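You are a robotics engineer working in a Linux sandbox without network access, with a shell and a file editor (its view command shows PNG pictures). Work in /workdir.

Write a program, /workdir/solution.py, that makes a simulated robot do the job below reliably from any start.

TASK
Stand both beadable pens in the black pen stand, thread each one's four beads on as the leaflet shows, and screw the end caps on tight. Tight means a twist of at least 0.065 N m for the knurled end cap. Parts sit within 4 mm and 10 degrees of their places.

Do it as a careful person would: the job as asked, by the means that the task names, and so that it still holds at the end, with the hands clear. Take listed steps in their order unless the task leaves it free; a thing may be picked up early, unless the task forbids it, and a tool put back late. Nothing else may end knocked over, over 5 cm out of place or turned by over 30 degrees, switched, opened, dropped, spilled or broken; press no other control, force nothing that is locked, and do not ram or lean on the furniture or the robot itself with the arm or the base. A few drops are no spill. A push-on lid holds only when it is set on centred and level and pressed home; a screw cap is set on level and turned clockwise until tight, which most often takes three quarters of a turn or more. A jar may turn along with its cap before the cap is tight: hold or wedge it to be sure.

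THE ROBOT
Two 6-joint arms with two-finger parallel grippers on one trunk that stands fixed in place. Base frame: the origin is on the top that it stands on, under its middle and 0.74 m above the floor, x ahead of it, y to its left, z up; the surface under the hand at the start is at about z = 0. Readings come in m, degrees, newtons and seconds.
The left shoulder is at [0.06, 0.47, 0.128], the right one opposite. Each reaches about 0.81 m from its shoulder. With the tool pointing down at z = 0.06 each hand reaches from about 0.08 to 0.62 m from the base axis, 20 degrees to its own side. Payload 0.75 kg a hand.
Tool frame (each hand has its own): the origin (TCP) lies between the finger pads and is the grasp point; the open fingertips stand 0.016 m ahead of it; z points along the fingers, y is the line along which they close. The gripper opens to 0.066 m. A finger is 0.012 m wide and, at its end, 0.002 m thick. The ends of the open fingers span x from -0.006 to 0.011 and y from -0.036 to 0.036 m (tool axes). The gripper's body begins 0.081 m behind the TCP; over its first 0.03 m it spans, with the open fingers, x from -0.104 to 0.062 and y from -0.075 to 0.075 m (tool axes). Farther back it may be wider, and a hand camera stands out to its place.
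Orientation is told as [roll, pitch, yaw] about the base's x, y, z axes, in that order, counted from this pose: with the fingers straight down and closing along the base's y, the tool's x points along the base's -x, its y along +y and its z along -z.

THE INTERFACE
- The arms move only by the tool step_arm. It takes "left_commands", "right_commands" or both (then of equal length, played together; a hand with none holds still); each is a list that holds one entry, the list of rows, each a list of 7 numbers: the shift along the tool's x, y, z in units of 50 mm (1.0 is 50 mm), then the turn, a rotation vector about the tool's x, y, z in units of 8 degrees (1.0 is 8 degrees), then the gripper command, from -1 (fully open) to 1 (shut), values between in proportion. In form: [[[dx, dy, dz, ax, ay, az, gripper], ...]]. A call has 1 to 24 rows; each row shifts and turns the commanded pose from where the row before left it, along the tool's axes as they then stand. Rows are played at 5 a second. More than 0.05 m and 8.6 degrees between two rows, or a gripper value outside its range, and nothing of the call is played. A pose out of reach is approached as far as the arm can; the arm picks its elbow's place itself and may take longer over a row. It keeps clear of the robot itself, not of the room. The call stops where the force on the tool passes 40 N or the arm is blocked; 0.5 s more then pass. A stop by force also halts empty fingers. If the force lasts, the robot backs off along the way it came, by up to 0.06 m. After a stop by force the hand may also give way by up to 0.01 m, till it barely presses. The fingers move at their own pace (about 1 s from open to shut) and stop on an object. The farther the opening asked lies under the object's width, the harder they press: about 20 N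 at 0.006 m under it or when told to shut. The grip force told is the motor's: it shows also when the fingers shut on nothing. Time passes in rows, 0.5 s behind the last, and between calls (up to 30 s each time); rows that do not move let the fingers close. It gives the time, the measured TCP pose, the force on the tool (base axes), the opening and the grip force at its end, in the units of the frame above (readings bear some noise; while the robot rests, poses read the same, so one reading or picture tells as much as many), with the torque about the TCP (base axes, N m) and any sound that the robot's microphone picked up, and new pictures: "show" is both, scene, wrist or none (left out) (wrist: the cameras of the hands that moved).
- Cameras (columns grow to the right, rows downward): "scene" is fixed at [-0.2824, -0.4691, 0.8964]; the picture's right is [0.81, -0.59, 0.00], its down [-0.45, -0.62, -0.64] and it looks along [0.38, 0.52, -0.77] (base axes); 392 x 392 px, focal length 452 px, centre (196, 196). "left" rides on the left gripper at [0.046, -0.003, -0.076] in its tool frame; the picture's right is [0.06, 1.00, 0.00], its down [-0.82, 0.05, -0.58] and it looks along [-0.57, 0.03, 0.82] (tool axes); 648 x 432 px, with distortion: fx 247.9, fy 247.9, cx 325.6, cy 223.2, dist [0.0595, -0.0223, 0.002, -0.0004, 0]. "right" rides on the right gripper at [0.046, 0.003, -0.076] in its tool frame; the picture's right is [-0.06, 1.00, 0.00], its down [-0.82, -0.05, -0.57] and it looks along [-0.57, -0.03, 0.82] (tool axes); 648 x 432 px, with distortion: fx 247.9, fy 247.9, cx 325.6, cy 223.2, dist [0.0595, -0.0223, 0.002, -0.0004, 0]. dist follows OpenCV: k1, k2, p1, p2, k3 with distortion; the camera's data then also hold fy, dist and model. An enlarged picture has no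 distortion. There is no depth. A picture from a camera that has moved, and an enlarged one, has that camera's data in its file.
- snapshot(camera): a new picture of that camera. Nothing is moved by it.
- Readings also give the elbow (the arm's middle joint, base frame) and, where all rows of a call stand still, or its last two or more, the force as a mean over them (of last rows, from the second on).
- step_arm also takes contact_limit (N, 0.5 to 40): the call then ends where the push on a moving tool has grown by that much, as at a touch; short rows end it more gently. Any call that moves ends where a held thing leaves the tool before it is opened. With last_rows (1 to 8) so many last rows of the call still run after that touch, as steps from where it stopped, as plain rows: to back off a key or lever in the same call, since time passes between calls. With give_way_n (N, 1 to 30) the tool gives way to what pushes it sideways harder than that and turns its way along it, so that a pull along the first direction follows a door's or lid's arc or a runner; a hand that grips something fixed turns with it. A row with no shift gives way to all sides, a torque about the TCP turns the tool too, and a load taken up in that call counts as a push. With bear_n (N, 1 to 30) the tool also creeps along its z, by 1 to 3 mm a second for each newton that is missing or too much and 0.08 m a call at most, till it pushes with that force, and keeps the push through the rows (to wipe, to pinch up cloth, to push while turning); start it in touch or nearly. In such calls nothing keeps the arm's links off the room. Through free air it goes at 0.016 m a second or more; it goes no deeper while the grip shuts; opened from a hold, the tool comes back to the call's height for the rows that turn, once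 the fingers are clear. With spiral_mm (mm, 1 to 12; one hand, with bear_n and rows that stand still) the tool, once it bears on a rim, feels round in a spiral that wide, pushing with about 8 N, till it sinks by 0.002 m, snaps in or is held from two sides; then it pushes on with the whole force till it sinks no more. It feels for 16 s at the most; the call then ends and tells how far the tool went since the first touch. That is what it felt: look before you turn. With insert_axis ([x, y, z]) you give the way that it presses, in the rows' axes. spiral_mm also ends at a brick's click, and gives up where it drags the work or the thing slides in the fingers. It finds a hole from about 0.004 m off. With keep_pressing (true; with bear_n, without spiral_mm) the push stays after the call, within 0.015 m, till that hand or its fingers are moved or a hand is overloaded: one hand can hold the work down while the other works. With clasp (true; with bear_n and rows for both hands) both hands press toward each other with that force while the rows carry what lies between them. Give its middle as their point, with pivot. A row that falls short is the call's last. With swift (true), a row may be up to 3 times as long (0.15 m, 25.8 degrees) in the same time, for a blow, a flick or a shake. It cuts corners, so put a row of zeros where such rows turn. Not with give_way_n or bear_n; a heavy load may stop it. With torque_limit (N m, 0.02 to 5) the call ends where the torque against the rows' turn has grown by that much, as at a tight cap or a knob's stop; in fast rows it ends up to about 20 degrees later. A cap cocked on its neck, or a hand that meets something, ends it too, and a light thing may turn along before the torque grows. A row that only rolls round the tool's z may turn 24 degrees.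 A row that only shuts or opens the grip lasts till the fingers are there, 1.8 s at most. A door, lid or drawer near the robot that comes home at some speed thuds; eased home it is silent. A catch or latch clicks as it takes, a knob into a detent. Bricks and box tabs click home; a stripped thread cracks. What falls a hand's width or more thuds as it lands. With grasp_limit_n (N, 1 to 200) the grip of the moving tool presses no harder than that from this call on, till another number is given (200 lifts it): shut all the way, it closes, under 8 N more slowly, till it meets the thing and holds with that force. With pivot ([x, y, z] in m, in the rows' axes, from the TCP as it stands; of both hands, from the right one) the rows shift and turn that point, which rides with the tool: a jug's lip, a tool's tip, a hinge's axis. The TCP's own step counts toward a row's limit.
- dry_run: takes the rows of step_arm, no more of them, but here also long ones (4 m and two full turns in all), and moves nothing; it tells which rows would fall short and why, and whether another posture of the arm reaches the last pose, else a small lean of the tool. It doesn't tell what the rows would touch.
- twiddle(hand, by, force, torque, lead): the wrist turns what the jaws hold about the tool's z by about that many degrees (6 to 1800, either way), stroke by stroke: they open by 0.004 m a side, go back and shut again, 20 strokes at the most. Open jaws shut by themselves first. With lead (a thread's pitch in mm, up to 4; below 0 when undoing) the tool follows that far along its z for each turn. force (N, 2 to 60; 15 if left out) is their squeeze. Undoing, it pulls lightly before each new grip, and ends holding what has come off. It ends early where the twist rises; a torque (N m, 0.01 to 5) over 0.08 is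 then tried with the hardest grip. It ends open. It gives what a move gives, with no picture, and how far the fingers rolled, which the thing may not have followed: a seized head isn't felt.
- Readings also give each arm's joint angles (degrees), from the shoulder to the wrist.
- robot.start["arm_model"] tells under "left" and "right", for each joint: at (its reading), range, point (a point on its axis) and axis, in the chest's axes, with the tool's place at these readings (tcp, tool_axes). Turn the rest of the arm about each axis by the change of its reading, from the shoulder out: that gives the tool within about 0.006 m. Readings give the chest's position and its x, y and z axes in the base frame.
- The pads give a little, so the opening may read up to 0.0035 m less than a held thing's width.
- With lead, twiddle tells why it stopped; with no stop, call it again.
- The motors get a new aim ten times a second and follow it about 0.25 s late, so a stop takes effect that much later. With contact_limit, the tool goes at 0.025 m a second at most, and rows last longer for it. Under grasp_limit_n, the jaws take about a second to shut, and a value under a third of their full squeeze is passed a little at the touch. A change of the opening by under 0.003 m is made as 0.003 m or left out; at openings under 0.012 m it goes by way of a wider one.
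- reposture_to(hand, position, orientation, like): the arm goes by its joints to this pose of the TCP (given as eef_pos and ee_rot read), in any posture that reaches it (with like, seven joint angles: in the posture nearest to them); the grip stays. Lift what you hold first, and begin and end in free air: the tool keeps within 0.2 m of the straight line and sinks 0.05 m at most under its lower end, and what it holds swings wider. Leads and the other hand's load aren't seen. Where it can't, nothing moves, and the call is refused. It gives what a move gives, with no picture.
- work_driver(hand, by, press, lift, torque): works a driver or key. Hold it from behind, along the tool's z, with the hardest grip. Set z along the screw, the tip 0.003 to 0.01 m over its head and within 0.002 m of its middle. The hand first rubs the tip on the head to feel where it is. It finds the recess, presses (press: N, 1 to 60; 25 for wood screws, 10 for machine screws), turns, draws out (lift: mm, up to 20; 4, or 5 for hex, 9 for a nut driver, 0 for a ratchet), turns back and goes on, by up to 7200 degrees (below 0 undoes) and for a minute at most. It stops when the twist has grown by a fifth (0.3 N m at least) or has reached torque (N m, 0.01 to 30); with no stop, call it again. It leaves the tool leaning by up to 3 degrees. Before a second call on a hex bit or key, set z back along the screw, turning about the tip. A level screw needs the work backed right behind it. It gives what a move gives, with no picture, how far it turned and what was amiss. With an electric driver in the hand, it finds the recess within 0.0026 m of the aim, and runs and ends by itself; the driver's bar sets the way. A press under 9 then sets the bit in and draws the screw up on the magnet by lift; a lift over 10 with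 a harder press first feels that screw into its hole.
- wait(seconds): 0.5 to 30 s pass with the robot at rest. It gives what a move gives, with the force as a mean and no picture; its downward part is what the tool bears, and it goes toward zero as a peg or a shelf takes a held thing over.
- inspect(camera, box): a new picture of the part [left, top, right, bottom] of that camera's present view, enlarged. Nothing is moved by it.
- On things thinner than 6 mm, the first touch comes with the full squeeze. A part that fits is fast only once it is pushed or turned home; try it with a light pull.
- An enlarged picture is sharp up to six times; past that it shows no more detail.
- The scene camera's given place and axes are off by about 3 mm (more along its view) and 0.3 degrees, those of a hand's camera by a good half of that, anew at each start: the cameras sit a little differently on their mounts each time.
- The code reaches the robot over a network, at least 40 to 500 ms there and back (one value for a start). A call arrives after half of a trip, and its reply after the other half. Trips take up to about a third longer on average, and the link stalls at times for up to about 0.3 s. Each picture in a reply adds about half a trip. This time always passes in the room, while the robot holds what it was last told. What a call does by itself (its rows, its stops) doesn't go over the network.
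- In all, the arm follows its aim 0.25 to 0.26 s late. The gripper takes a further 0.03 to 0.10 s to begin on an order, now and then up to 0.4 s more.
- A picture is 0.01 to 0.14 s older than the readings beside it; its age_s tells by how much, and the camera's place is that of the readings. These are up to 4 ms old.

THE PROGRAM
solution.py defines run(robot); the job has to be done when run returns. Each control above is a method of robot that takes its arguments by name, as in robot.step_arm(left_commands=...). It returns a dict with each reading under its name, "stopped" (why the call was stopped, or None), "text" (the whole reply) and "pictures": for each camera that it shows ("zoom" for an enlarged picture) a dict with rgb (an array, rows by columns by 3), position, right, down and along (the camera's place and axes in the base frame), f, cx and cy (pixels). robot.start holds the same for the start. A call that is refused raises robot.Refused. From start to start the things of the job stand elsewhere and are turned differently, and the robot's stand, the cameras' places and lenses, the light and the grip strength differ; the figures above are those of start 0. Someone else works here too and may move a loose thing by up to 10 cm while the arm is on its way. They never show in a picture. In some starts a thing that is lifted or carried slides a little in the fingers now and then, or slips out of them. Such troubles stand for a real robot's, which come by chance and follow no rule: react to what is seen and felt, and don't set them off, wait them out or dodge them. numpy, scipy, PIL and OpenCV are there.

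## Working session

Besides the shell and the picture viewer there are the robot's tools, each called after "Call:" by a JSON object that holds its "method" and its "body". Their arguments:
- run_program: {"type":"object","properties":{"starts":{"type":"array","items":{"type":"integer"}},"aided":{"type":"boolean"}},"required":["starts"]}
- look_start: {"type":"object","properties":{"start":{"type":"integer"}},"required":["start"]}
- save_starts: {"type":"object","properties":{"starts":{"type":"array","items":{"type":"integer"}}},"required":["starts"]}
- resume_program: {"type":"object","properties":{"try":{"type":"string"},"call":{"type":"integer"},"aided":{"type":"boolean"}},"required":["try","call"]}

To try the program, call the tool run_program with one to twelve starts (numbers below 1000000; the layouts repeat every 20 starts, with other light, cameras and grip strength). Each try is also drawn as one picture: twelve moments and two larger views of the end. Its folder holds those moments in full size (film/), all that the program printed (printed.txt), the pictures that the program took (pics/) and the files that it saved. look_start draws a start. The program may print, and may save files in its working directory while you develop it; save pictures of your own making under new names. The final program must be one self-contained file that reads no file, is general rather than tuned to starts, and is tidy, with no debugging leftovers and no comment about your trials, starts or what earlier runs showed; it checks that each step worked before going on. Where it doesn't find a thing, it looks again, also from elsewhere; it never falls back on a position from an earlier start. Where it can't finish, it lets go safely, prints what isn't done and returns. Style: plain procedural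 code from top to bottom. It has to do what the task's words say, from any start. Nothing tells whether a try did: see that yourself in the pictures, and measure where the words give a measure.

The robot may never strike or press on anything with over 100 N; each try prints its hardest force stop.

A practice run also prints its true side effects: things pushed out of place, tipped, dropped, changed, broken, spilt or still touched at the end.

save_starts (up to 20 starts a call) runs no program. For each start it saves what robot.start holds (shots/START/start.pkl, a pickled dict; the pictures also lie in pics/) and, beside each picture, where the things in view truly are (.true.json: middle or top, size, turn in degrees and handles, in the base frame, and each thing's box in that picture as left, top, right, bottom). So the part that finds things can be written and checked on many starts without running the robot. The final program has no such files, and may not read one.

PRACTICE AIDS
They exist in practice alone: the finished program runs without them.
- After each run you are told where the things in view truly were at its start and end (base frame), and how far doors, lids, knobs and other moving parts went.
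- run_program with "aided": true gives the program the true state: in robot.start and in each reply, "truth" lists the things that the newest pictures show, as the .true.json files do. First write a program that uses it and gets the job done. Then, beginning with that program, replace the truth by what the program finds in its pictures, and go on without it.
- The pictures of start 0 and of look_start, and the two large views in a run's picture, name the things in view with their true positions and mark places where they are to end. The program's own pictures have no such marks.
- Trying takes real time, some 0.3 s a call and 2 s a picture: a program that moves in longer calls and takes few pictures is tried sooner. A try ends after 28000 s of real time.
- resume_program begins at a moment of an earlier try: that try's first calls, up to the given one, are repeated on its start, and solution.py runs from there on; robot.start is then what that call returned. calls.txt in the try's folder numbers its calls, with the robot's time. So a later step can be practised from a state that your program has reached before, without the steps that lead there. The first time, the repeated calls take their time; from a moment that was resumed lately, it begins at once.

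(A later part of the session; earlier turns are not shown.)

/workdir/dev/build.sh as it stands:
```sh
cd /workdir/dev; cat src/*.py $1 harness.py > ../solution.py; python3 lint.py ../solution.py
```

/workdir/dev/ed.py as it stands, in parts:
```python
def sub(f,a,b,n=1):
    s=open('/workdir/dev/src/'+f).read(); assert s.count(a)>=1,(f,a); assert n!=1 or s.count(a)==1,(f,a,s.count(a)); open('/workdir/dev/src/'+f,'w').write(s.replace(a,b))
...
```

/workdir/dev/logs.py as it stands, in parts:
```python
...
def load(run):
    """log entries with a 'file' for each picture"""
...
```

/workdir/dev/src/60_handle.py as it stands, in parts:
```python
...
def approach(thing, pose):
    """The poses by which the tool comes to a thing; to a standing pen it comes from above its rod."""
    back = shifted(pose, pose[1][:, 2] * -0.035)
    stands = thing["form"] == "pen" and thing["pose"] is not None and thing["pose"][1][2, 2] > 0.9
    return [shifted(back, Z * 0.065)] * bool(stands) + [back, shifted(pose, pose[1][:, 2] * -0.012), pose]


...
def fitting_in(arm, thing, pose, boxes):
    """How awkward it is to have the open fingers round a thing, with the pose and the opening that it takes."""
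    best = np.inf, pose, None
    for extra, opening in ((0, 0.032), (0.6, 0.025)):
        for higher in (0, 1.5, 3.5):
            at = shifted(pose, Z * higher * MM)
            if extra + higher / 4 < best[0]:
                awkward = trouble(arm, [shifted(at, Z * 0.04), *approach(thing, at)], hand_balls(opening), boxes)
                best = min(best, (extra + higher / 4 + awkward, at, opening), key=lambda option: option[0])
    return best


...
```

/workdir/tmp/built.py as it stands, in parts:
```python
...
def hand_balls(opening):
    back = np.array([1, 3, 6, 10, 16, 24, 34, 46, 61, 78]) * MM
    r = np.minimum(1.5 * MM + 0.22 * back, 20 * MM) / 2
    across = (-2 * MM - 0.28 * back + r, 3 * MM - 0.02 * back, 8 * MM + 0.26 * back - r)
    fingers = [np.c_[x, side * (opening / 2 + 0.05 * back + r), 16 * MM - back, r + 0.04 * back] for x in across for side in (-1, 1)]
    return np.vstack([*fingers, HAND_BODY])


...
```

View /workdir/runs/026_start13/film.png

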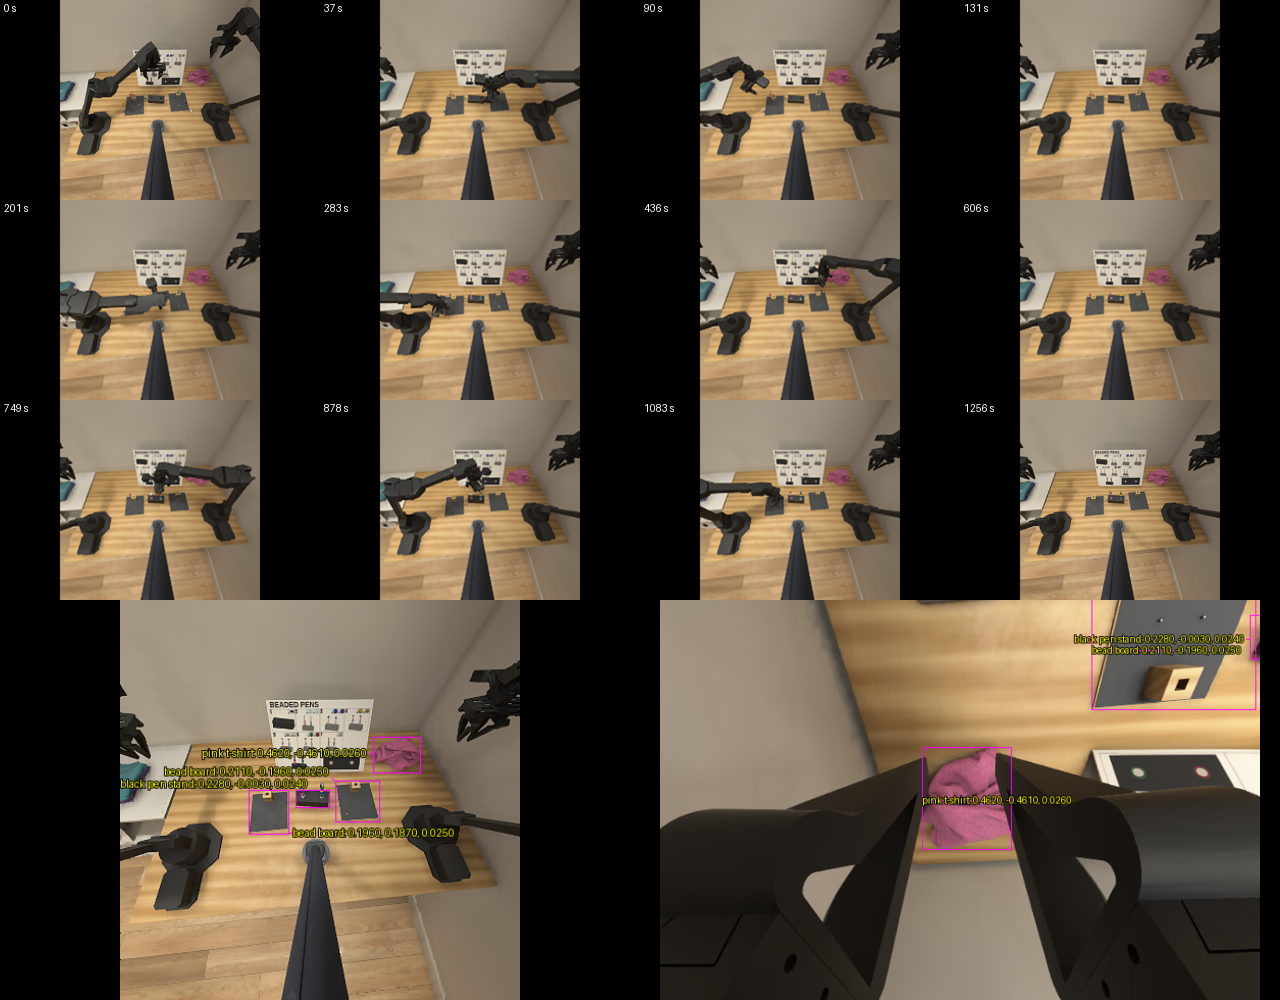

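```bash
cd /workdir/dev; python3 show.py 026_start13 -,spot,trim,lower,examine,twist | cut -c1-170 | head -190; cat logs.py
```

```text
47 c46 t102 stand 0.00 0.69 (229.4 1.2 0.1)
103 c76 t134 step pink pink
104 c76 t134 grasp pink cost 0.48 left (259.3 189.3 76.0) yaw30 p-0 open 32
108 c79 t154 pen pink n=1 (258.1 188.9 48.7) t0/az162 share 0.80 moved (1.3 1.1 -1.3)
118 c84 t163 closed pink False w11.2 (3.0 -0.1 24.4) lean0 skew1
121 c86 t165 pen pink n=1 (256.9 190.5 111.4) t0/az-117 share 0.96 moved (-0.4 0.7 2.1)
122 c86 t165 load pink (2.6 0.8 23.1) lean0 skew1 w11.2
124 c86 t165 mount pink left yaw-69 p0 holds True
127 c88 t170 pen pink n=1 (233.5 39.7 113.8) t0/az-58 share 0.92 moved (-1.1 -1.7 1.2)
128 c88 t170 load pink (1.3 -0.8 22.1) lean0 skew1 w10.9
130 c89 t170 stand 0.00 0.96 (230.4 -1.7 -0.8)
169 c111 t207 pen pink n=3 (234.9 39.8 47.7) t0/az-69 share 0.77 moved (-0.8 1.9 -0.3)
170 c111 t207 found pen pink guess (235.7 37.9 48.0) t0/az0 -> (234.9 39.8 47.7) t0/az-69 roll 83 share 0.77 sunk True
172 c111 t207 step teal teal
173 c111 t207 grasp teal cost 0.66 right (262.3 -187.6 76.0) yaw75 p-0 open 32
178 c115 t218 pen teal n=1 (262.3 -189.6 49.4) t0/az77 share 0.75 moved (0.8 0.8 -0.6)
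188 c120 t227 closed teal False w10.9 (2.4 -0.1 26.8) lean2 skew0
191 c122 t230 pen teal n=1 (263.6 -189.2 109.1) t2/az13 share 0.88 moved (0.5 -0.6 0.8)
192 c122 t230 load teal (2.7 -0.6 26.4) lean2 skew-1 w10.9
194 c122 t230 mount teal right yaw67 p2 holds True
197 c124 t233 pen teal n=1 (225.8 -41.0 116.3) t0/az82 share 0.84 moved (0.1 -0.2 0.7)
198 c124 t233 load teal (2.7 -0.8 26.0) lean1 skew-1 w10.9
200 c125 t233 stand 0.00 0.98 (229.7 1.9 -1.0)
231 c143 t266 pen teal n=3 (224.1 -38.4 47.2) t1/az72 share 0.82 moved (-0.5 -0.7 -0.8)
232 c143 t266 found pen teal guess (224.6 -37.8 48.0) t0/az0 -> (224.1 -38.4 47.2) t1/az72 roll 83 share 0.82 sunk True
234 c143 t266 step blue teal
239 c146 t275 examined blue (141.2 264.0 12.3) t0/az-90 hole 0.53
240 c146 t275 grasp blue cost 1.41 left (141.5 265.1 24.2) yaw75 p-10 open 32
244 c149 t283 sight blue moved (-1.6 2.2 1.9) t0/az-90->t0/az142 score 110 share 0.97 blue
253 c153 t289 closed blue False w16.9 (2.3 0.9 12.3) lean-12 skew1
256 c155 t291 sight blue moved (-1.9 0.8 0.1) t0/az104->t0/az66 score 59 share 0.95 blue
257 c155 t291 load blue (2.1 2.0 12.2) lean-12 skew1 w16.9
259 c155 t291 mount blue left yaw-75 p-12 holds True
267 c162 t303 pen teal n=3 (224.2 -41.1 48.5) t0/az-37 share 0.63 moved (0.1 -2.6 1.4)
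269 c163 t303 sight blue moved (-3.0 -0.3 0.1) t0/az-96->t1/az-60 score 42 share 0.95 blue
270 c163 t303 load blue (2.4 -1.0 12.2) lean-12 skew1 w16.9
295 c172 t316 LOST blue (225.9 -40.6 179.3)
299 c175 t319 sight blue moved (0.6 0.2 0.3) t0/az-37->t0/az-69 score 81 share 0.82 blue
301 c175 t319 step purple pink
306 c178 t328 examined purple (179.4 -255.0 14.3) t0/az-90 hole 0.27
307 c178 t328 grasp purple cost 1.26 right (179.7 -256.2 24.6) yaw-75 p-10 open 32
311 c181 t336 sight purple moved (-1.3 0.6 -0.3) t0/az-90->t0/az114 score 89 share 0.97 purple
318 c184 t341 closed purple False w15.9 (3.0 -0.8 9.1) lean-11 skew-1
321 c186 t342 sight purple moved (-0.3 0.2 0.1) t0/az91->t1/az129 score 65 share 0.97 purple
322 c186 t342 load purple (3.2 -0.2 9.1) lean-11 skew-1 w15.9
324 c186 t342 mount purple right yaw75 p-11 holds True
332 c193 t355 pen pink n=3 (235.1 41.6 46.7) t0/az96 share 0.66 moved (0.2 0.0 -1.3)
334 c194 t355 sight purple moved (0.8 -0.2 -0.3) t0/az151->t1/az52 score 58 share 0.83 purple
335 c194 t355 load purple (3.3 -1.0 9.2) lean-11 skew-2 w15.9
360 c203 t369 LOST purple (234.1 42.7 175.1)
364 c206 t372 sight purple moved (-0.2 -0.5 0.6) t0/az96->t0/az142 score 77 share 0.86 purple
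366 c206 t372 step yellow teal
377 c214 t391 examined gold (257.9 97.6 5.1) t0/az-90 hole 0.48
388 c222 t407 examined cap (156.0 -187.0 13.2) t0/az-90 hole 1.00
399 c230 t424 examined cap (196.6 146.3 14.6) t0/az-90 hole 0.99
410 c238 t441 examined silver (302.6 -241.9 4.8) t0/az-90 hole 0.51
416 c242 t448 examined white (109.6 -281.2 8.1) t0/az-90 hole 0.28
455 c264 t483 examined yellow (220.0 297.7 6.9) t0/az-90 hole 0.28
456 c264 t483 grasp yellow cost 1.17 left (220.0 298.8 18.3) yaw90 p-10 open 32
460 c267 t488 sight yellow moved (0.3 -0.0 0.8) t0/az-90->t1/az131 score 163 share 0.93 yellow
467 c270 t494 closed yellow False w16.1 (4.6 0.2 10.2) lean-12 skew1
470 c272 t496 sight yellow moved (-2.0 0.6 -0.1) t1/az14->t0/az51 score 106 share 0.92 yellow
471 c272 t496 load yellow (4.2 2.0 10.2) lean-12 skew1 w16.1
473 c272 t496 mount yellow left yaw-75 p-12 holds True
481 c279 t509 pen teal n=3 (224.9 -40.9 49.3) t0/az-102 share 0.60 moved (0.7 0.1 0.7)
483 c280 t509 sight yellow moved (-2.6 -0.8 -0.3) t1/az-51->t1/az-42 score 111 share 0.95 yellow
484 c280 t509 load yellow (4.2 -0.8 10.4) lean-12 skew1 w16.1
525 c297 t532 LOST yellow (226.6 -44.1 180.2)
529 c300 t535 sight yellow moved (-0.0 0.4 -0.1) t0/az-102->t0/az-55 score 115 share 0.84 yellow
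531 c300 t535 step gold pink
532 c300 t535 grasp gold cost 1.31 left (257.9 103.0 18.4) yaw90 p10 open 32
538 c305 t547 sight gold moved (-1.0 1.8 -1.1) t0/az-90->t0/az113 score 101 share 0.90 gold
551 c311 t556 closed gold False w13.8 (3.6 -0.4 14.8) lean9 skew1
554 c313 t558 sight gold moved (-1.8 0.4 0.1) t1/az19->t1/az174 score 66 share 0.90 gold
555 c313 t558 load gold (3.2 1.8 14.6) lean10 skew2 w13.8
557 c313 t558 mount gold left yaw-120 p10 holds True
567 c322 t575 pen pink n=3 (234.0 37.8 47.1) t0/az-127 share 0.59 moved (-1.1 -3.7 0.4)
569 c323 t575 sight gold moved (-2.7 0.2 0.5) t0/az-143->t2/az-155 score 58 share 0.91 gold
570 c323 t575 load gold (2.1 -0.6 14.0) lean8 skew1 w13.8
607 c338 t596 LOST gold (232.9 31.9 183.6)
611 c341 t599 sight gold moved (-0.2 -0.1 1.0) t0/az-127->t0/az-128 score 70 share 0.78 gold
613 c341 t599 step silver teal
614 c341 t599 grasp silver cost 0.66 right (299.6 -242.0 18.8) yaw-180 p-0 open 32
619 c345 t612 sight silver moved (1.0 0.5 -0.3) t0/az-90->t0/az103 score 101 share 0.92 silver
626 c348 t617 closed silver False w14.0 (2.4 -0.1 12.3) lean-1 skew1
629 c350 t619 sight silver moved (0.7 1.1 0.4) t1/az100->t1/az115 score 52 share 0.90 silver
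630 c350 t619 load silver (3.0 -1.1 12.2) lean-1 skew0 w14.0
632 c350 t619 mount silver right yaw75 p-1 holds True
639 c356 t628 pen teal n=3 (225.1 -37.5 46.9) t0/az120 share 0.44 moved (0.1 3.4 -2.3)
641 c357 t628 sight silver moved (1.1 0.5 -0.1) t0/az42->t0/az111 score 56 share 0.93 silver
642 c357 t628 load silver (2.4 -2.0 12.1) lean-2 skew0 w14.0
671 c368 t644 LOST silver (223.9 -34.9 181.4)
675 c371 t648 sight silver moved (0.4 -0.1 0.9) t0/az120->t0/az123 score 77 share 0.80 silver
677 c371 t648 step white pink
678 c371 t648 grasp white cost 1.10 right (108.6 -281.7 19.4) yaw-150 p-10 open 32
683 c375 t657 sight white moved (0.5 1.4 -0.6) t0/az-90->t0/az113 score 169 share 0.86 white
696 c381 t666 closed white False w16.1 (2.2 -0.6 10.6) lean-12 skew-0
699 c383 t667 sight white moved (-0.3 0.7 0.3) t1/az76->t1/az73 score 101 share 0.88 white
700 c383 t667 load white (2.2 -0.7 10.4) lean-11 skew-0 w16.1
702 c383 t667 mount white right yaw75 p-11 holds True
710 c390 t680 pen pink n=3 (235.2 41.3 47.7) t0/az146 share 0.68 moved (1.2 3.5 0.6)
712 c391 t680 sight white moved (0.4 0.3 -0.5) t0/az111->t1/az98 score 95 share 0.87 white
713 c391 t680 load white (2.1 -1.0 10.7) lean-12 skew-0 w16.1
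754 c408 t704 LOST white (234.6 42.2 175.4)
758 c411 t707 sight white moved (-0.0 0.4 -0.2) t0/az146->t0/az72 score 139 share 0.90 white
760 c411 t707 step green teal
767 c416 t715 examined green (228.0 -201.8 14.3) t0/az-90 hole 0.45
768 c416 t715 grasp green cost 0.47 right (230.9 -201.1 24.3) yaw15 p-0 open 32
773 c420 t722 sight green moved (-0.5 -0.4 0.2) t0/az-90->t0/az119 score 104 share 0.93 green
788 c427 t732 closed green False w16.9 (3.0 0.9 9.8) lean2 skew-1
791 c429 t734 sight green moved (1.3 0.3 0.2) t0/az-172->t0/az140 score 71 share 0.99 green
792 c429 t734 load green (1.8 -0.1 9.4) lean2 skew-1 w16.9
794 c429 t734 mount green right yaw75 p2 holds True
802 c436 t744 pen teal n=3 (225.2 -37.3 47.5) t0/az-51 share 0.51 moved (0.1 0.2 0.6)
804 c437 t744 sight green moved (0.9 -0.7 -0.4) t0/az13->t1/az41 score 51 share 0.81 green
805 c437 t744 load green (2.3 -1.1 9.8) lean1 skew-1 w16.9
838 c450 t763 LOST green (224.7 -36.3 180.8)
842 c453 t766 sight green moved (-0.4 -0.1 -0.1) t0/az-51->t0/az76 score 80 share 0.88 green
844 c453 t766 step red pink
854 c460 t780 examined red (306.0 237.7 8.3) t71/az-178 hole 0.23
855 c460 t780 grasp red cost 3.45 left (305.4 237.7 18.7) yaw2 p-20 open 25
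861 c465 t787 sight red moved (0.7 0.2 0.0) t71/az-178->t70/az-178 score 97 share 0.97 red
869 c468 t792 closed red True w24.4 (6.0 1.3 11.5) lean50 skew-2
878 c475 t801 examined red (306.5 237.6 8.4) t71/az-178 hole 0.69
879 c475 t801 grasp red cost 4.43 left (305.9 237.6 18.8) yaw2 p-20 open 25
884 c479 t807 sight red moved (0.5 -0.0 -0.3) t71/az-178->t70/az-178 score 89 share 0.97 red
890 c481 t810 closed red True w24.7 (6.1 2.5 11.7) lean50 skew-1
899 c488 t819 examined red (306.4 237.7 8.3) t71/az-178 hole 0.66
900 c488 t819 grasp red cost 4.95 left (301.7 237.5 17.6) yaw-178 p10 open 32
904 c491 t828 sight red moved (-2.7 -1.4 0.9) t71/az-178->t71/az-178 score 62 share 0.88 red
917 c497 t836 closed red False w15.9 (3.2 1.8 10.6) lean-61 skew0
920 c499 t838 sight red moved (-0.4 -1.1 -0.2) t71/az-178->t70/az-177 score 41 share 0.88 red
921 c499 t838 load red (2.8 1.0 10.5) lean-60 skew0 w15.9
923 c499 t838 mount red left None holds True
924 c499 t838 set down red cost 1.23 (324.8 242.9 18.4) yaw-135 p-50
941 c511 t858 examined red (319.7 240.6 8.1) t0/az-90 hole 0.30
942 c511 t858 grasp red cost 0.48 left (319.7 237.6 18.1) yaw-90 p-0 open 32
946 c514 t865 sight red moved (2.1 -1.6 0.4) t0/az-90->t1/az-91 score 100 share 0.98 red
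953 c517 t870 closed red False w15.9 (2.0 0.8 8.9) lean-0 skew-1
956 c519 t872 sight red moved (-0.5 -0.2 -0.1) t1/az-99->t1/az-127 score 63 share 0.86 red
957 c519 t872 load red (1.9 -0.5 9.0) lean0 skew-1 w15.9
959 c519 t872 mount red left yaw-60 p0 holds True
967 c526 t884 pen pink n=3 (235.2 38.2 48.1) t0/az-37 share 0.48 moved (0.1 -3.1 0.4)
969 c527 t884 sight red moved (-1.3 1.0 0.2) t0/az-100->t0/az-14 score 60 share 0.79 red
970 c527 t884 load red (3.2 -1.2 9.1) lean-0 skew-1 w15.9
997 c537 t899 LOST red (240.1 33.6 183.0)
1001 c540 t902 sight red moved (-0.1 0.6 0.4) t0/az-37->t0/az-71 score 95 share 0.93 red
1003 c540 t902 step cap teal
1004 c540 t902 grasp cap cost 0.67 right (156.0 -184.0 24.2) yaw90 p-0 open 32
1009 c544 t912 sight cap moved (3.4 1.8 -0.1) t0/az-90->t0/az106 score 60 share 0.71 cap
1018 c548 t919 closed cap False w13.0 (4.4 0.4 12.2) lean1 skew1
1021 c550 t920 sight cap moved (1.0 0.4 1.7) t1/az42->t1/az-57 score 43 share 0.88 cap
1022 c550 t920 load cap (3.8 -1.0 11.1) lean2 skew-0 w13.0
1024 c550 t920 mount cap right yaw75 p2 holds True
1032 c557 t932 pen teal n=3 (225.3 -37.4 47.3) t0/az-161 share 0.51 moved (0.1 -0.1 -0.2)
1034 c558 t932 sight cap moved (-0.1 -0.3 -0.3) t0/az165->t0/az78 score 40 share 0.91 cap
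1035 c558 t932 load cap (4.1 -1.0 11.3) lean2 skew-0 w13.0
1052 c564 t941 LOST cap (225.9 -35.1 182.4)
1056 c567 t944 sight cap moved (-0.4 -0.3 2.3) t0/az-161->t1/az71 score 75 share 0.80 cap
1060 c570 t947 sight cap moved (-0.5 -0.8 2.1) t0/az-161->t0/az81 score 82 share 0.89 cap
1079 c585 t969 grip cap 0.0127 [-0. -0.  0.]
1113 c603 t998 grip cap 0.0127 [-0. -0. -0.]
1149 c622 t1028 grip cap 0.013 [-0. -0. -0.]
1185 c641 t1058 grip cap 0.0127 [-0. -0. -0.]
1207 c652 t1074 step cap pink
1208 c652 t1074 grasp cap cost 0.69 left (197.4 149.2 25.6) yaw75 p-0 open 32
1213 c656 t1083 sight cap moved (-3.4 1.4 -0.8) t0/az-90->t0/az155 score 71 share 0.71 cap
1220 c659 t1088 closed cap False w13.3 (3.2 0.2 10.3) lean-1 skew1
1223 c661 t1090 sight cap moved (-1.9 1.7 -0.7) t1/az4->t3/az77 score 34 share 0.81 cap
1224 c661 t1090 load cap (2.3 2.3 10.4) lean-3 skew1 w13.3
1226 c661 t1090 mount cap left yaw-60 p-3 holds True
1234 c668 t1103 pen pink n=3 (235.9 38.2 48.6) t0/az-13 share 0.65 moved (0.6 0.0 0.5)
1236 c669 t1103 sight cap moved (-2.8 -1.2 -0.3) t0/az93->t2/az103 score 30 share 0.79 cap
1237 c669 t1103 load cap (2.7 -0.8 10.6) lean-2 skew1 w13.3
1270 c683 t1122 LOST cap (238.4 34.2 182.5)
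1274 c686 t1125 sight cap moved (-1.0 0.2 2.8) t0/az-13->t0/az-33 score 74 share 0.86 cap
1278 c689 t1128 sight cap moved (-1.0 -0.1 0.5) t0/az-13->t1/az-51 score 78 share 0.84 cap
1297 c704 t1150 grip cap 0.0125 [-0.  0. -0.]
1331 c722 t1179 grip cap 0.013 [ 0. -0.  0.]
1365 c740 t1207 grip cap 0.0127 [-0. -0. -0.]
1399 c758 t1236 grip cap 0.013 [ 0. -0.  0.]
cpu 60 pictures 169
import pickle, glob, numpy as np, cv2, os
np.set_printoptions(precision=2, suppress=True, linewidth=200)
def load(run):
    """log entries with a 'file' for each picture"""
    d = run if os.path.isdir(run) else '/workdir/runs/' + run
    if os.path.exists(d + '/log2.pkl'): return pickle.load(open(d + '/log2.pkl', 'rb'))
    L = pickle.load(open(d + '/log.pkl', 'rb'))
    files = {int(cv2.imread(f)[::7, ::7].sum()): os.path.abspath(f) for f in sorted(glob.glob(d + '/pics/*.png'))}
    for e in L:
        if e[2]:
            for c in e[2].get('pictures', {}).values(): c['file'] = files.get(c['sum'])
    pickle.dump(L, open(d + '/log2.pkl', 'wb'))
    return L
def filled(r):
    r = dict(r)
    if 'pictures' in r: r['pictures'] = {k: dict(c, rgb=cv2.imread(c['file'])[..., ::-1].copy()) for k, c in r['pictures'].items()}
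    return r
def sheet(ims, out='/workdir/tmp/m.png', cols=3, w=None, labels=None):
    if w: ims = [cv2.resize(i, (w, int(i.shape[0] * w / i.shape[1])), interpolation=cv2.INTER_AREA if i.shape[1] > w else cv2.INTER_CUBIC) for i in ims]
    H = max(i.shape[0] for i in ims); W = max(i.shape[1] for i in ims)
    M = np.zeros((H * ((len(ims) + cols - 1) // cols), W * cols, 3), np.uint8)
    for k, i in enumerate(ims):
        i = np.clip(i, 0, 255).astype(np.uint8)
        if i.ndim == 2: i = np.dstack([i] * 3)
        M[k // cols * H:k // cols * H + i.shape[0], k % cols * W:k % cols * W + i.shape[1]] = i
        if labels:
            for j, line in enumerate(str(labels[k]).split('\n')):
                for th, c in ((2, (0, 0, 0)), (1, (255, 255, 0))): cv2.putText(M, line, (k % cols * W + 2, k // cols * H + 10 + 11 * j), 0, 0.36, c, th, cv2.LINE_AA)
    cv2.imwrite(out, M[..., ::-1])
```

```bash
cd /workdir/dev; cat > moves.py <<'E'
"""moves.py RUN [names]: when boards, stand and leaflet moved"""
from logs import *
import sys
L=load(sys.argv[1]); keys=sys.argv[2].split(',') if len(sys.argv)>2 else ['board','stand','leaflet','shirt']
last={}; clock=0; note=None
for i,e in enumerate(L):
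    if e[0]=='note' and e[1][0] in('step','grasp','mount','closed','set down','examined'): note=e[1][:2]
    if e[2]:
        clock=e[2].get('clock',clock)
        for t in e[2].get('truth') or []:
            if any(k in t['name'] for k in keys):
                c=np.array(t['centre']); key=t['name']+('' if 'board' not in t['name'] else 'L' if c[1]>0 else 'R')
                if key in last and (np.abs(c-last[key][0]).max()>0.0015 or abs(t['yaw']-last[key][1])>1.5): print(i,'t%.0f'%clock,key,last[key][0]*1000,last[key][1],'->',c*1000,t['yaw'],'last seen',last[key][2],note)
                if key not in last or np.abs(c-last[key][0]).max()>0.0015 or abs(t['yaw']-last[key][1])>1.5: last[key]=[c,t['yaw'],i]
                last[key][2]=i
E
python3 moves.py 026_start13; python3 moves.py 026_start4; python3 show.py 026_start13 855 892; ls ../runs/026_start13
```

```text
855 c460 t780 grasp red cost 3.45 left (305.4 237.7 18.7) yaw2 p-20 open 25
861 c465 t787 sight red moved (0.7 0.2 0.0) t71/az-178->t70/az-178 score 97 share 0.97 red
863 c466 t790    trim (-1.7 -2.5 1.7) F0.9
865 c467 t791    trim (-0.5 -0.6 2.5) F0.0
866 c467 t791    trim (3.6 -0.5 -8.8) F0.0
868 c468 t792    trim (-2.3 1.3 -2.4) F8.8
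869 c468 t792 closed red True w24.4 (6.0 1.3 11.5) lean50 skew-2
877 c475 t801 examine red (306.7 237.9 8.3) {'round': 37}
878 c475 t801 examined red (306.5 237.6 8.4) t71/az-178 hole 0.69
879 c475 t801 grasp red cost 4.43 left (305.9 237.6 18.8) yaw2 p-20 open 25
884 c479 t807 sight red moved (0.5 -0.0 -0.3) t71/az-178->t70/az-178 score 89 share 0.97 red
886 c480 t809    trim (-1.5 0.2 -0.6) F0.1
887 c480 t809    trim (2.6 0.4 -11.8) F0.1
889 c481 t810    trim (-2.4 2.5 -2.6) F10.8
890 c481 t810 closed red True w24.7 (6.1 2.5 11.7) lean50 skew-1
cpu 60 pictures 169
calls.txt
film
film.png
log.pkl
log2.pkl
pics
printed.txt
solution.pyTraceback (most recent call last):
  File "/workdir/dev/moves.py", line 14, in <module>
    if key not in last or np.abs(c-last[key][0]).max()>0.0015 or abs(t['yaw']-last[key][1])>1.5: last[key]=[c,t['yaw'],i]
                                                                                                              ~^^^^^^^
KeyError: 'yaw'
Traceback (most recent call last):
  File "/workdir/dev/moves.py", line 14, in <module>
    if key not in last or np.abs(c-last[key][0]).max()>0.0015 or abs(t['yaw']-last[key][1])>1.5: last[key]=[c,t['yaw'],i]
                                                                                                              ~^^^^^^^
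KeyError: 'yaw'
```

```bash
cd /workdir/dev; sed -i "s/t\['yaw'\]/t.get('yaw',0)/g" moves.py; python3 moves.py 026_start13; python3 moves.py 026_start4
```

```text
317 t341 bead boardR [ 200. -195.   25.] -90.0 -> [ 198. -196.   25.] -91.0 last seen 315 ('grasp', 'purple')
779 t726 bead boardR [ 198. -196.   25.] -91.0 -> [ 200. -196.   25.] -90.0 last seen 777 ('grasp', 'green')
787 t732 bead boardR [ 200. -196.   25.] -90.0 -> [ 202. -194.   25.] -91.0 last seen 785 ('grasp', 'green')
910 t832 bead boardL [200. 185.  25.] -90.0 -> [198. 186.  25.] -90.0 last seen 907 ('grasp', 'red')
918 t838 bead boardL [198. 186.  25.] -90.0 -> [196. 187.  25.] -89.0 last seen 916 ('closed', 'red')
1017 t919 bead boardR [ 202. -194.   25.] -91.0 -> [ 211. -195.   25.] -90.0 last seen 1015 ('grasp', 'cap')
```

```bash
cd /workdir/dev; python3 show.py 026_start13 1003 1022;python3 show.py 026_start13 767 790; python3 show.py 026_start13 306 320; python3 - <<'E'
from logs import *
L=load('026_start13')
for i in range(1004,1021):
    e=L[i]
    if e[2] and 'right_eef_pos' in e[2]: print(i,e[0],e[2]['clock'],np.array(e[2]['right_eef_pos'])*1000,e[2]['right_ee_rot'],e[2]['right_force'],e[2]['right_grip_width'],[ (t['name'],t['centre']) for t in e[2].get('truth',[]) if 'cap' in t['name'] or 'board' in t['name']])
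E
```

```text
1003 c540 t902 step cap teal
1004 c540 t902 grasp cap cost 0.67 right (156.0 -184.0 24.2) yaw90 p-0 open 32
1009 c544 t912 sight cap moved (3.4 1.8 -0.1) t0/az-90->t0/az106 score 60 share 0.71 cap
1011 c545 t914    trim (-1.3 -1.1 -1.7) F1.2
1012 c545 t914    trim (-1.3 -1.1 -13.7) F1.2
1014 c546 t916    trim (-0.1 2.0 1.3) F0.1
1016 c547 t917    trim (-0.0 -1.0 -0.6) F-0.3
1018 c548 t919 closed cap False w13.0 (4.4 0.4 12.2) lean1 skew1
1021 c550 t920 sight cap moved (1.0 0.4 1.7) t1/az42->t1/az-57 score 43 share 0.88 cap
1022 c550 t920 load cap (3.8 -1.0 11.1) lean2 skew-0 w13.0
cpu 60 pictures 169
767 c416 t715 examined green (228.0 -201.8 14.3) t0/az-90 hole 0.45
768 c416 t715 grasp green cost 0.47 right (230.9 -201.1 24.3) yaw15 p-0 open 32
773 c420 t722 sight green moved (-0.5 -0.4 0.2) t0/az-90->t0/az119 score 104 share 0.93 green
775 c421 t724    trim (-0.6 0.1 0.6) F2.3
776 c421 t724    trim (-0.6 0.1 -11.4) F2.3
778 c422 t725    trim (0.9 0.6 1.7) F1.5
780 c423 t726    trim (-1.2 -0.8 -0.6) F-0.9
782 c424 t728    trim (-1.5 -1.0 -1.1) F0.6
784 c425 t729    trim (0.6 0.7 -1.3) F-0.5
786 c426 t730    trim (0.0 0.6 0.0) F0.5
788 c427 t732 closed green False w16.9 (3.0 0.9 9.8) lean2 skew-1
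cpu 60 pictures 169
306 c178 t328 examined purple (179.4 -255.0 14.3) t0/az-90 hole 0.27
307 c178 t328 grasp purple cost 1.26 right (179.7 -256.2 24.6) yaw-75 p-10 open 32
311 c181 t336 sight purple moved (-1.3 0.6 -0.3) t0/az-90->t0/az114 score 89 share 0.97 purple
313 c182 t338    trim (-0.9 -0.2 -0.9) F0.2
314 c182 t338    trim (-0.4 -2.2 -12.8) F0.2
316 c183 t339    trim (-0.5 0.3 0.3) F0.2
318 c184 t341 closed purple False w15.9 (3.0 -0.8 9.1) lean-11 skew-1
cpu 60 pictures 169
1005 step_arm 906.9 [ 252.  -473.4  305.7] [0.3, 1.3, -0.9] [0.0, 0.1, -0.5] 0.0299 [('knurled end cap', [0.194, 0.145, 0.013]), ('bead board', [0.202, -0.194, 0.025]), ('bead board', [0.196, 0.187, 0.025])]
1006 step_arm 908.6 [ 251.7 -473.4  305.7] [0.3, 1.4, -0.9] [-0.4, -0.3, -0.3] 0.033 [('knurled end cap', [0.194, 0.145, 0.013]), ('bead board', [0.202, -0.194, 0.025]), ('bead board', [0.196, 0.187, 0.025])]
1007 step_arm 912.0 [ 158.7 -192.3   60.1] [0.2, 1.3, 89.8] [0.8, -0.1, 1.4] 0.033 [('knurled end cap', [0.194, 0.145, 0.013]), ('bead board', [0.202, -0.194, 0.025]), ('bead board', [0.196, 0.187, 0.025])]
1010 step_arm 914.1 [ 161.5 -190.6   37.4] [0.2, 1.1, 89.7] [0.8, 1.2, 1.2] 0.033 [('knurled end cap', [0.194, 0.145, 0.013]), ('knurled end cap', [0.155, -0.189, 0.013]), ('bead board', [0.202, -0.194, 0.025]), ('bead board', [0.196, 0.187, 0.025])]
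1013 step_arm 915.5 [ 160.4 -193.4   22.5] [1.0, 3.1, 89.5] [-0.8, -2.2, 0.1] 0.033 [('knurled end cap', [0.194, 0.145, 0.013]), ('knurled end cap', [0.155, -0.189, 0.013]), ('bead board', [0.202, -0.194, 0.025]), ('bead board', [0.196, 0.187, 0.025])]
1015 step_arm 916.6 [ 160.4 -190.4   24.4] [1.3, 2.8, 89.3] [-0.2, -2.0, -0.3] 0.033 [('knurled end cap', [0.194, 0.145, 0.013]), ('knurled end cap', [0.155, -0.189, 0.013]), ('bead board', [0.202, -0.194, 0.025]), ('bead board', [0.196, 0.187, 0.025])]
1017 step_arm 918.6 [ 160.8 -190.    24.9] [1.1, 2.8, 89.3] [-0.6, -1.0, -0.1] 0.013 [('knurled end cap', [0.194, 0.145, 0.013]), ('knurled end cap', [0.157, -0.188, 0.013]), ('bead board', [0.211, -0.195, 0.025]), ('bead board', [0.196, 0.187, 0.025])]
1019 step_arm 920.4 [ 161.  -189.3   62.7] [1.1, 2.9, 89.4] [0.1, 0.5, -1.4] 0.013 [('knurled end cap', [0.194, 0.145, 0.013]), ('knurled end cap', [0.157, -0.188, 0.051]), ('bead board', [0.211, -0.196, 0.025]), ('bead board', [0.196, 0.187, 0.025])]
```

```bash
cd /workdir/dev; python3 - <<'E'
from ed import *
sub('src/60_handle.py','''    """How awkward it is to have the open fingers round a thing, with the pose and the opening that it takes."""
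    best = np.inf, pose, None
    for extra, opening in ((0, 0.032), (0.6, 0.025)):
''','''    """How awkward it is to open and shut the fingers round a thing, with the pose and the opening that it takes."""
    best = np.inf, pose, None
    for extra, opening in ((0, 0.032), (0.6, 0.025)):
        balls = np.unique(np.vstack([hand_balls(opening), hand_balls(0.021)]), axis=0)
''')
sub('src/60_handle.py','*approach(thing, at)], hand_balls(opening), boxes)','*approach(thing, at)], balls, boxes)')
E
cat ed.py; export OPENBLAS_NUM_THREADS=1; sh build.sh; timeout 500 python3 mock.py 0 4
```

```text
def sub(f,a,b,n=1):
    s=open('/workdir/dev/src/'+f).read(); assert s.count(a)>=1,(f,a); assert n!=1 or s.count(a)==1,(f,a,s.count(a)); open('/workdir/dev/src/'+f,'w').write(s.replace(a,b))
def cut(f,name,new=''):
    """replace a whole top-level function"""
    import re
    s=open('/workdir/dev/src/'+f).read(); m=re.search(r'^def %s\(.*?(?=^\S|\Z)'%name,s[:],re.S|re.M)
    start=m.start(); m2=re.compile(r'\n\n\n(?=\S)|\n*\Z').search(s,start)
    s=s[:start]+new.strip('\n')+s[m2.start():] if new else s[:start-3]+s[m2.start():]
    open('/workdir/dev/src/'+f,'w').write(s)
unused [] lines 1811
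seed 0 [0.3  0.14 0.  ] Both pens are beaded and their caps are tight.
   t 620 calls 487 cpu 11 picks 13 staged ['green'] spun [1135, 1143] worst -0.4    trim (0.1 1.6 -11.8) F0.0
seed 1 [0.2  0.14 0.  ]   poor facing 0.34 cap [ 0.1  -0.05  0.01]
Both pens are beaded and their caps are tight.
   t 707 calls 548 cpu 17 picks 15 staged ['cap', 'cap', 'cap'] spun [1136, 1143] worst -1.0    trim (0.0 -0.3 0.9) F0.0
seed 2 [0.3  0.09 0.  ] Both pens are beaded and their caps are tight.
   t 636 calls 493 cpu 11 picks 12 staged [] spun [1135, 1152] worst -1.4    trim (1.0 -0.6 -1.3) F0.0
seed 3 [0.3  0.09 0.  ] Both pens are beaded and their caps are tight.
   t 683 calls 529 cpu 13 picks 14 staged ['cap', 'cap'] spun [1151, 1151] worst -2.5 grasp blue cost 4.87 right (308.8 67.4 28.6) yaw80Traceback (most recent call last):
  File "<stdin>", line 2, in <module>
  File "/workdir/dev/ed.py", line 2, in sub
    s=open('/workdir/dev/src/'+f).read(); assert s.count(a)>=1,(f,a); assert n!=1 or s.count(a)==1,(f,a,s.count(a)); open('/workdir/dev/src/'+f,'w').write(s.replace(a,b))
      ~~~~^^^^^^^^^^^^^^^^^^^^^^^
FileNotFoundError: [Errno 2] No such file or directory: '/workdir/dev/src/src/60_handle.py'
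```

```bash
cd /workdir/dev; python3 - <<'E'
from ed import *
sub('60_handle.py','''    """How awkward it is to have the open fingers round a thing, with the pose and the opening that it takes."""
    best = np.inf, pose, None
    for extra, opening in ((0, 0.032), (0.6, 0.025)):
''','''    """How awkward it is to open and shut the fingers round a thing, with the pose and the opening that it takes."""
    best = np.inf, pose, None
    for extra, opening in ((0, 0.032), (0.6, 0.025)):
        balls = np.unique(np.vstack([hand_balls(opening), hand_balls(0.021)]), axis=0)
''')
sub('60_handle.py','*approach(thing, at)], hand_balls(opening), boxes)','*approach(thing, at)], balls, boxes)')
E
export OPENBLAS_NUM_THREADS=1; sh build.sh; timeout 500 python3 mock.py 0 8
```

```text
unused [] lines 1812
seed 0 [0.3  0.14 0.  ] Both pens are beaded and their caps are tight.
   t 620 calls 487 cpu 11 picks 13 staged ['green'] spun [1135, 1143] worst -0.4    trim (0.1 1.6 -11.8) F0.0
seed 1 [0.2  0.14 0.  ]   poor facing 0.34 cap [ 0.1  -0.05  0.01]
Both pens are beaded and their caps are tight.
   t 707 calls 548 cpu 19 picks 15 staged ['cap', 'cap', 'cap'] spun [1136, 1143] worst -1.0    trim (0.0 -0.3 0.9) F0.0
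seed 2 [0.3  0.09 0.  ] Both pens are beaded and their caps are tight.
   t 636 calls 493 cpu 12 picks 12 staged [] spun [1143, 1135] worst -1.4    trim (1.0 -0.6 -1.3) F0.0
seed 3 [0.3  0.09 0.  ] Both pens are beaded and their caps are tight.
   t 683 calls 529 cpu 13 picks 14 staged ['cap', 'cap'] spun [1151, 1151] worst -2.5 grasp blue cost 4.87 right (308.8 67.4 28.6) yaw80
seed 4 [0.25 0.18 0.  ] Both pens are beaded and their caps are tight.
   t 628 calls 488 cpu 11 picks 12 staged [] spun [1151, 1151] worst -2.0    trim (7.9 0.9 -9.4) F0.0
seed 5 [0.25 0.18 0.  ] Both pens are beaded and their caps are tight.
   t 664 calls 518 cpu 11 picks 14 staged ['cap', 'cap'] spun [1135, 1143] worst -0.5    trim (0.4 0.2 1.0) F0.0
seed 6 [0.2  0.14 0.  ] Both pens are beaded and their caps are tight.
   t 706 calls 548 cpu 15 picks 15 staged ['purple', 'cap', 'cap'] spun [1136, 1143] worst -1.1    trim (-0.9 -0.9 1.8) F0.0
seed 7 [0.3  0.14 0.  ] Both pens are beaded and their caps are tight.
   t 705 calls 551 cpu 18 picks 15 staged ['purple', 'cap', 'cap'] spun [1127, 1143] worst -0.5    trim (0.0 0.8 0.4) F0.0
```

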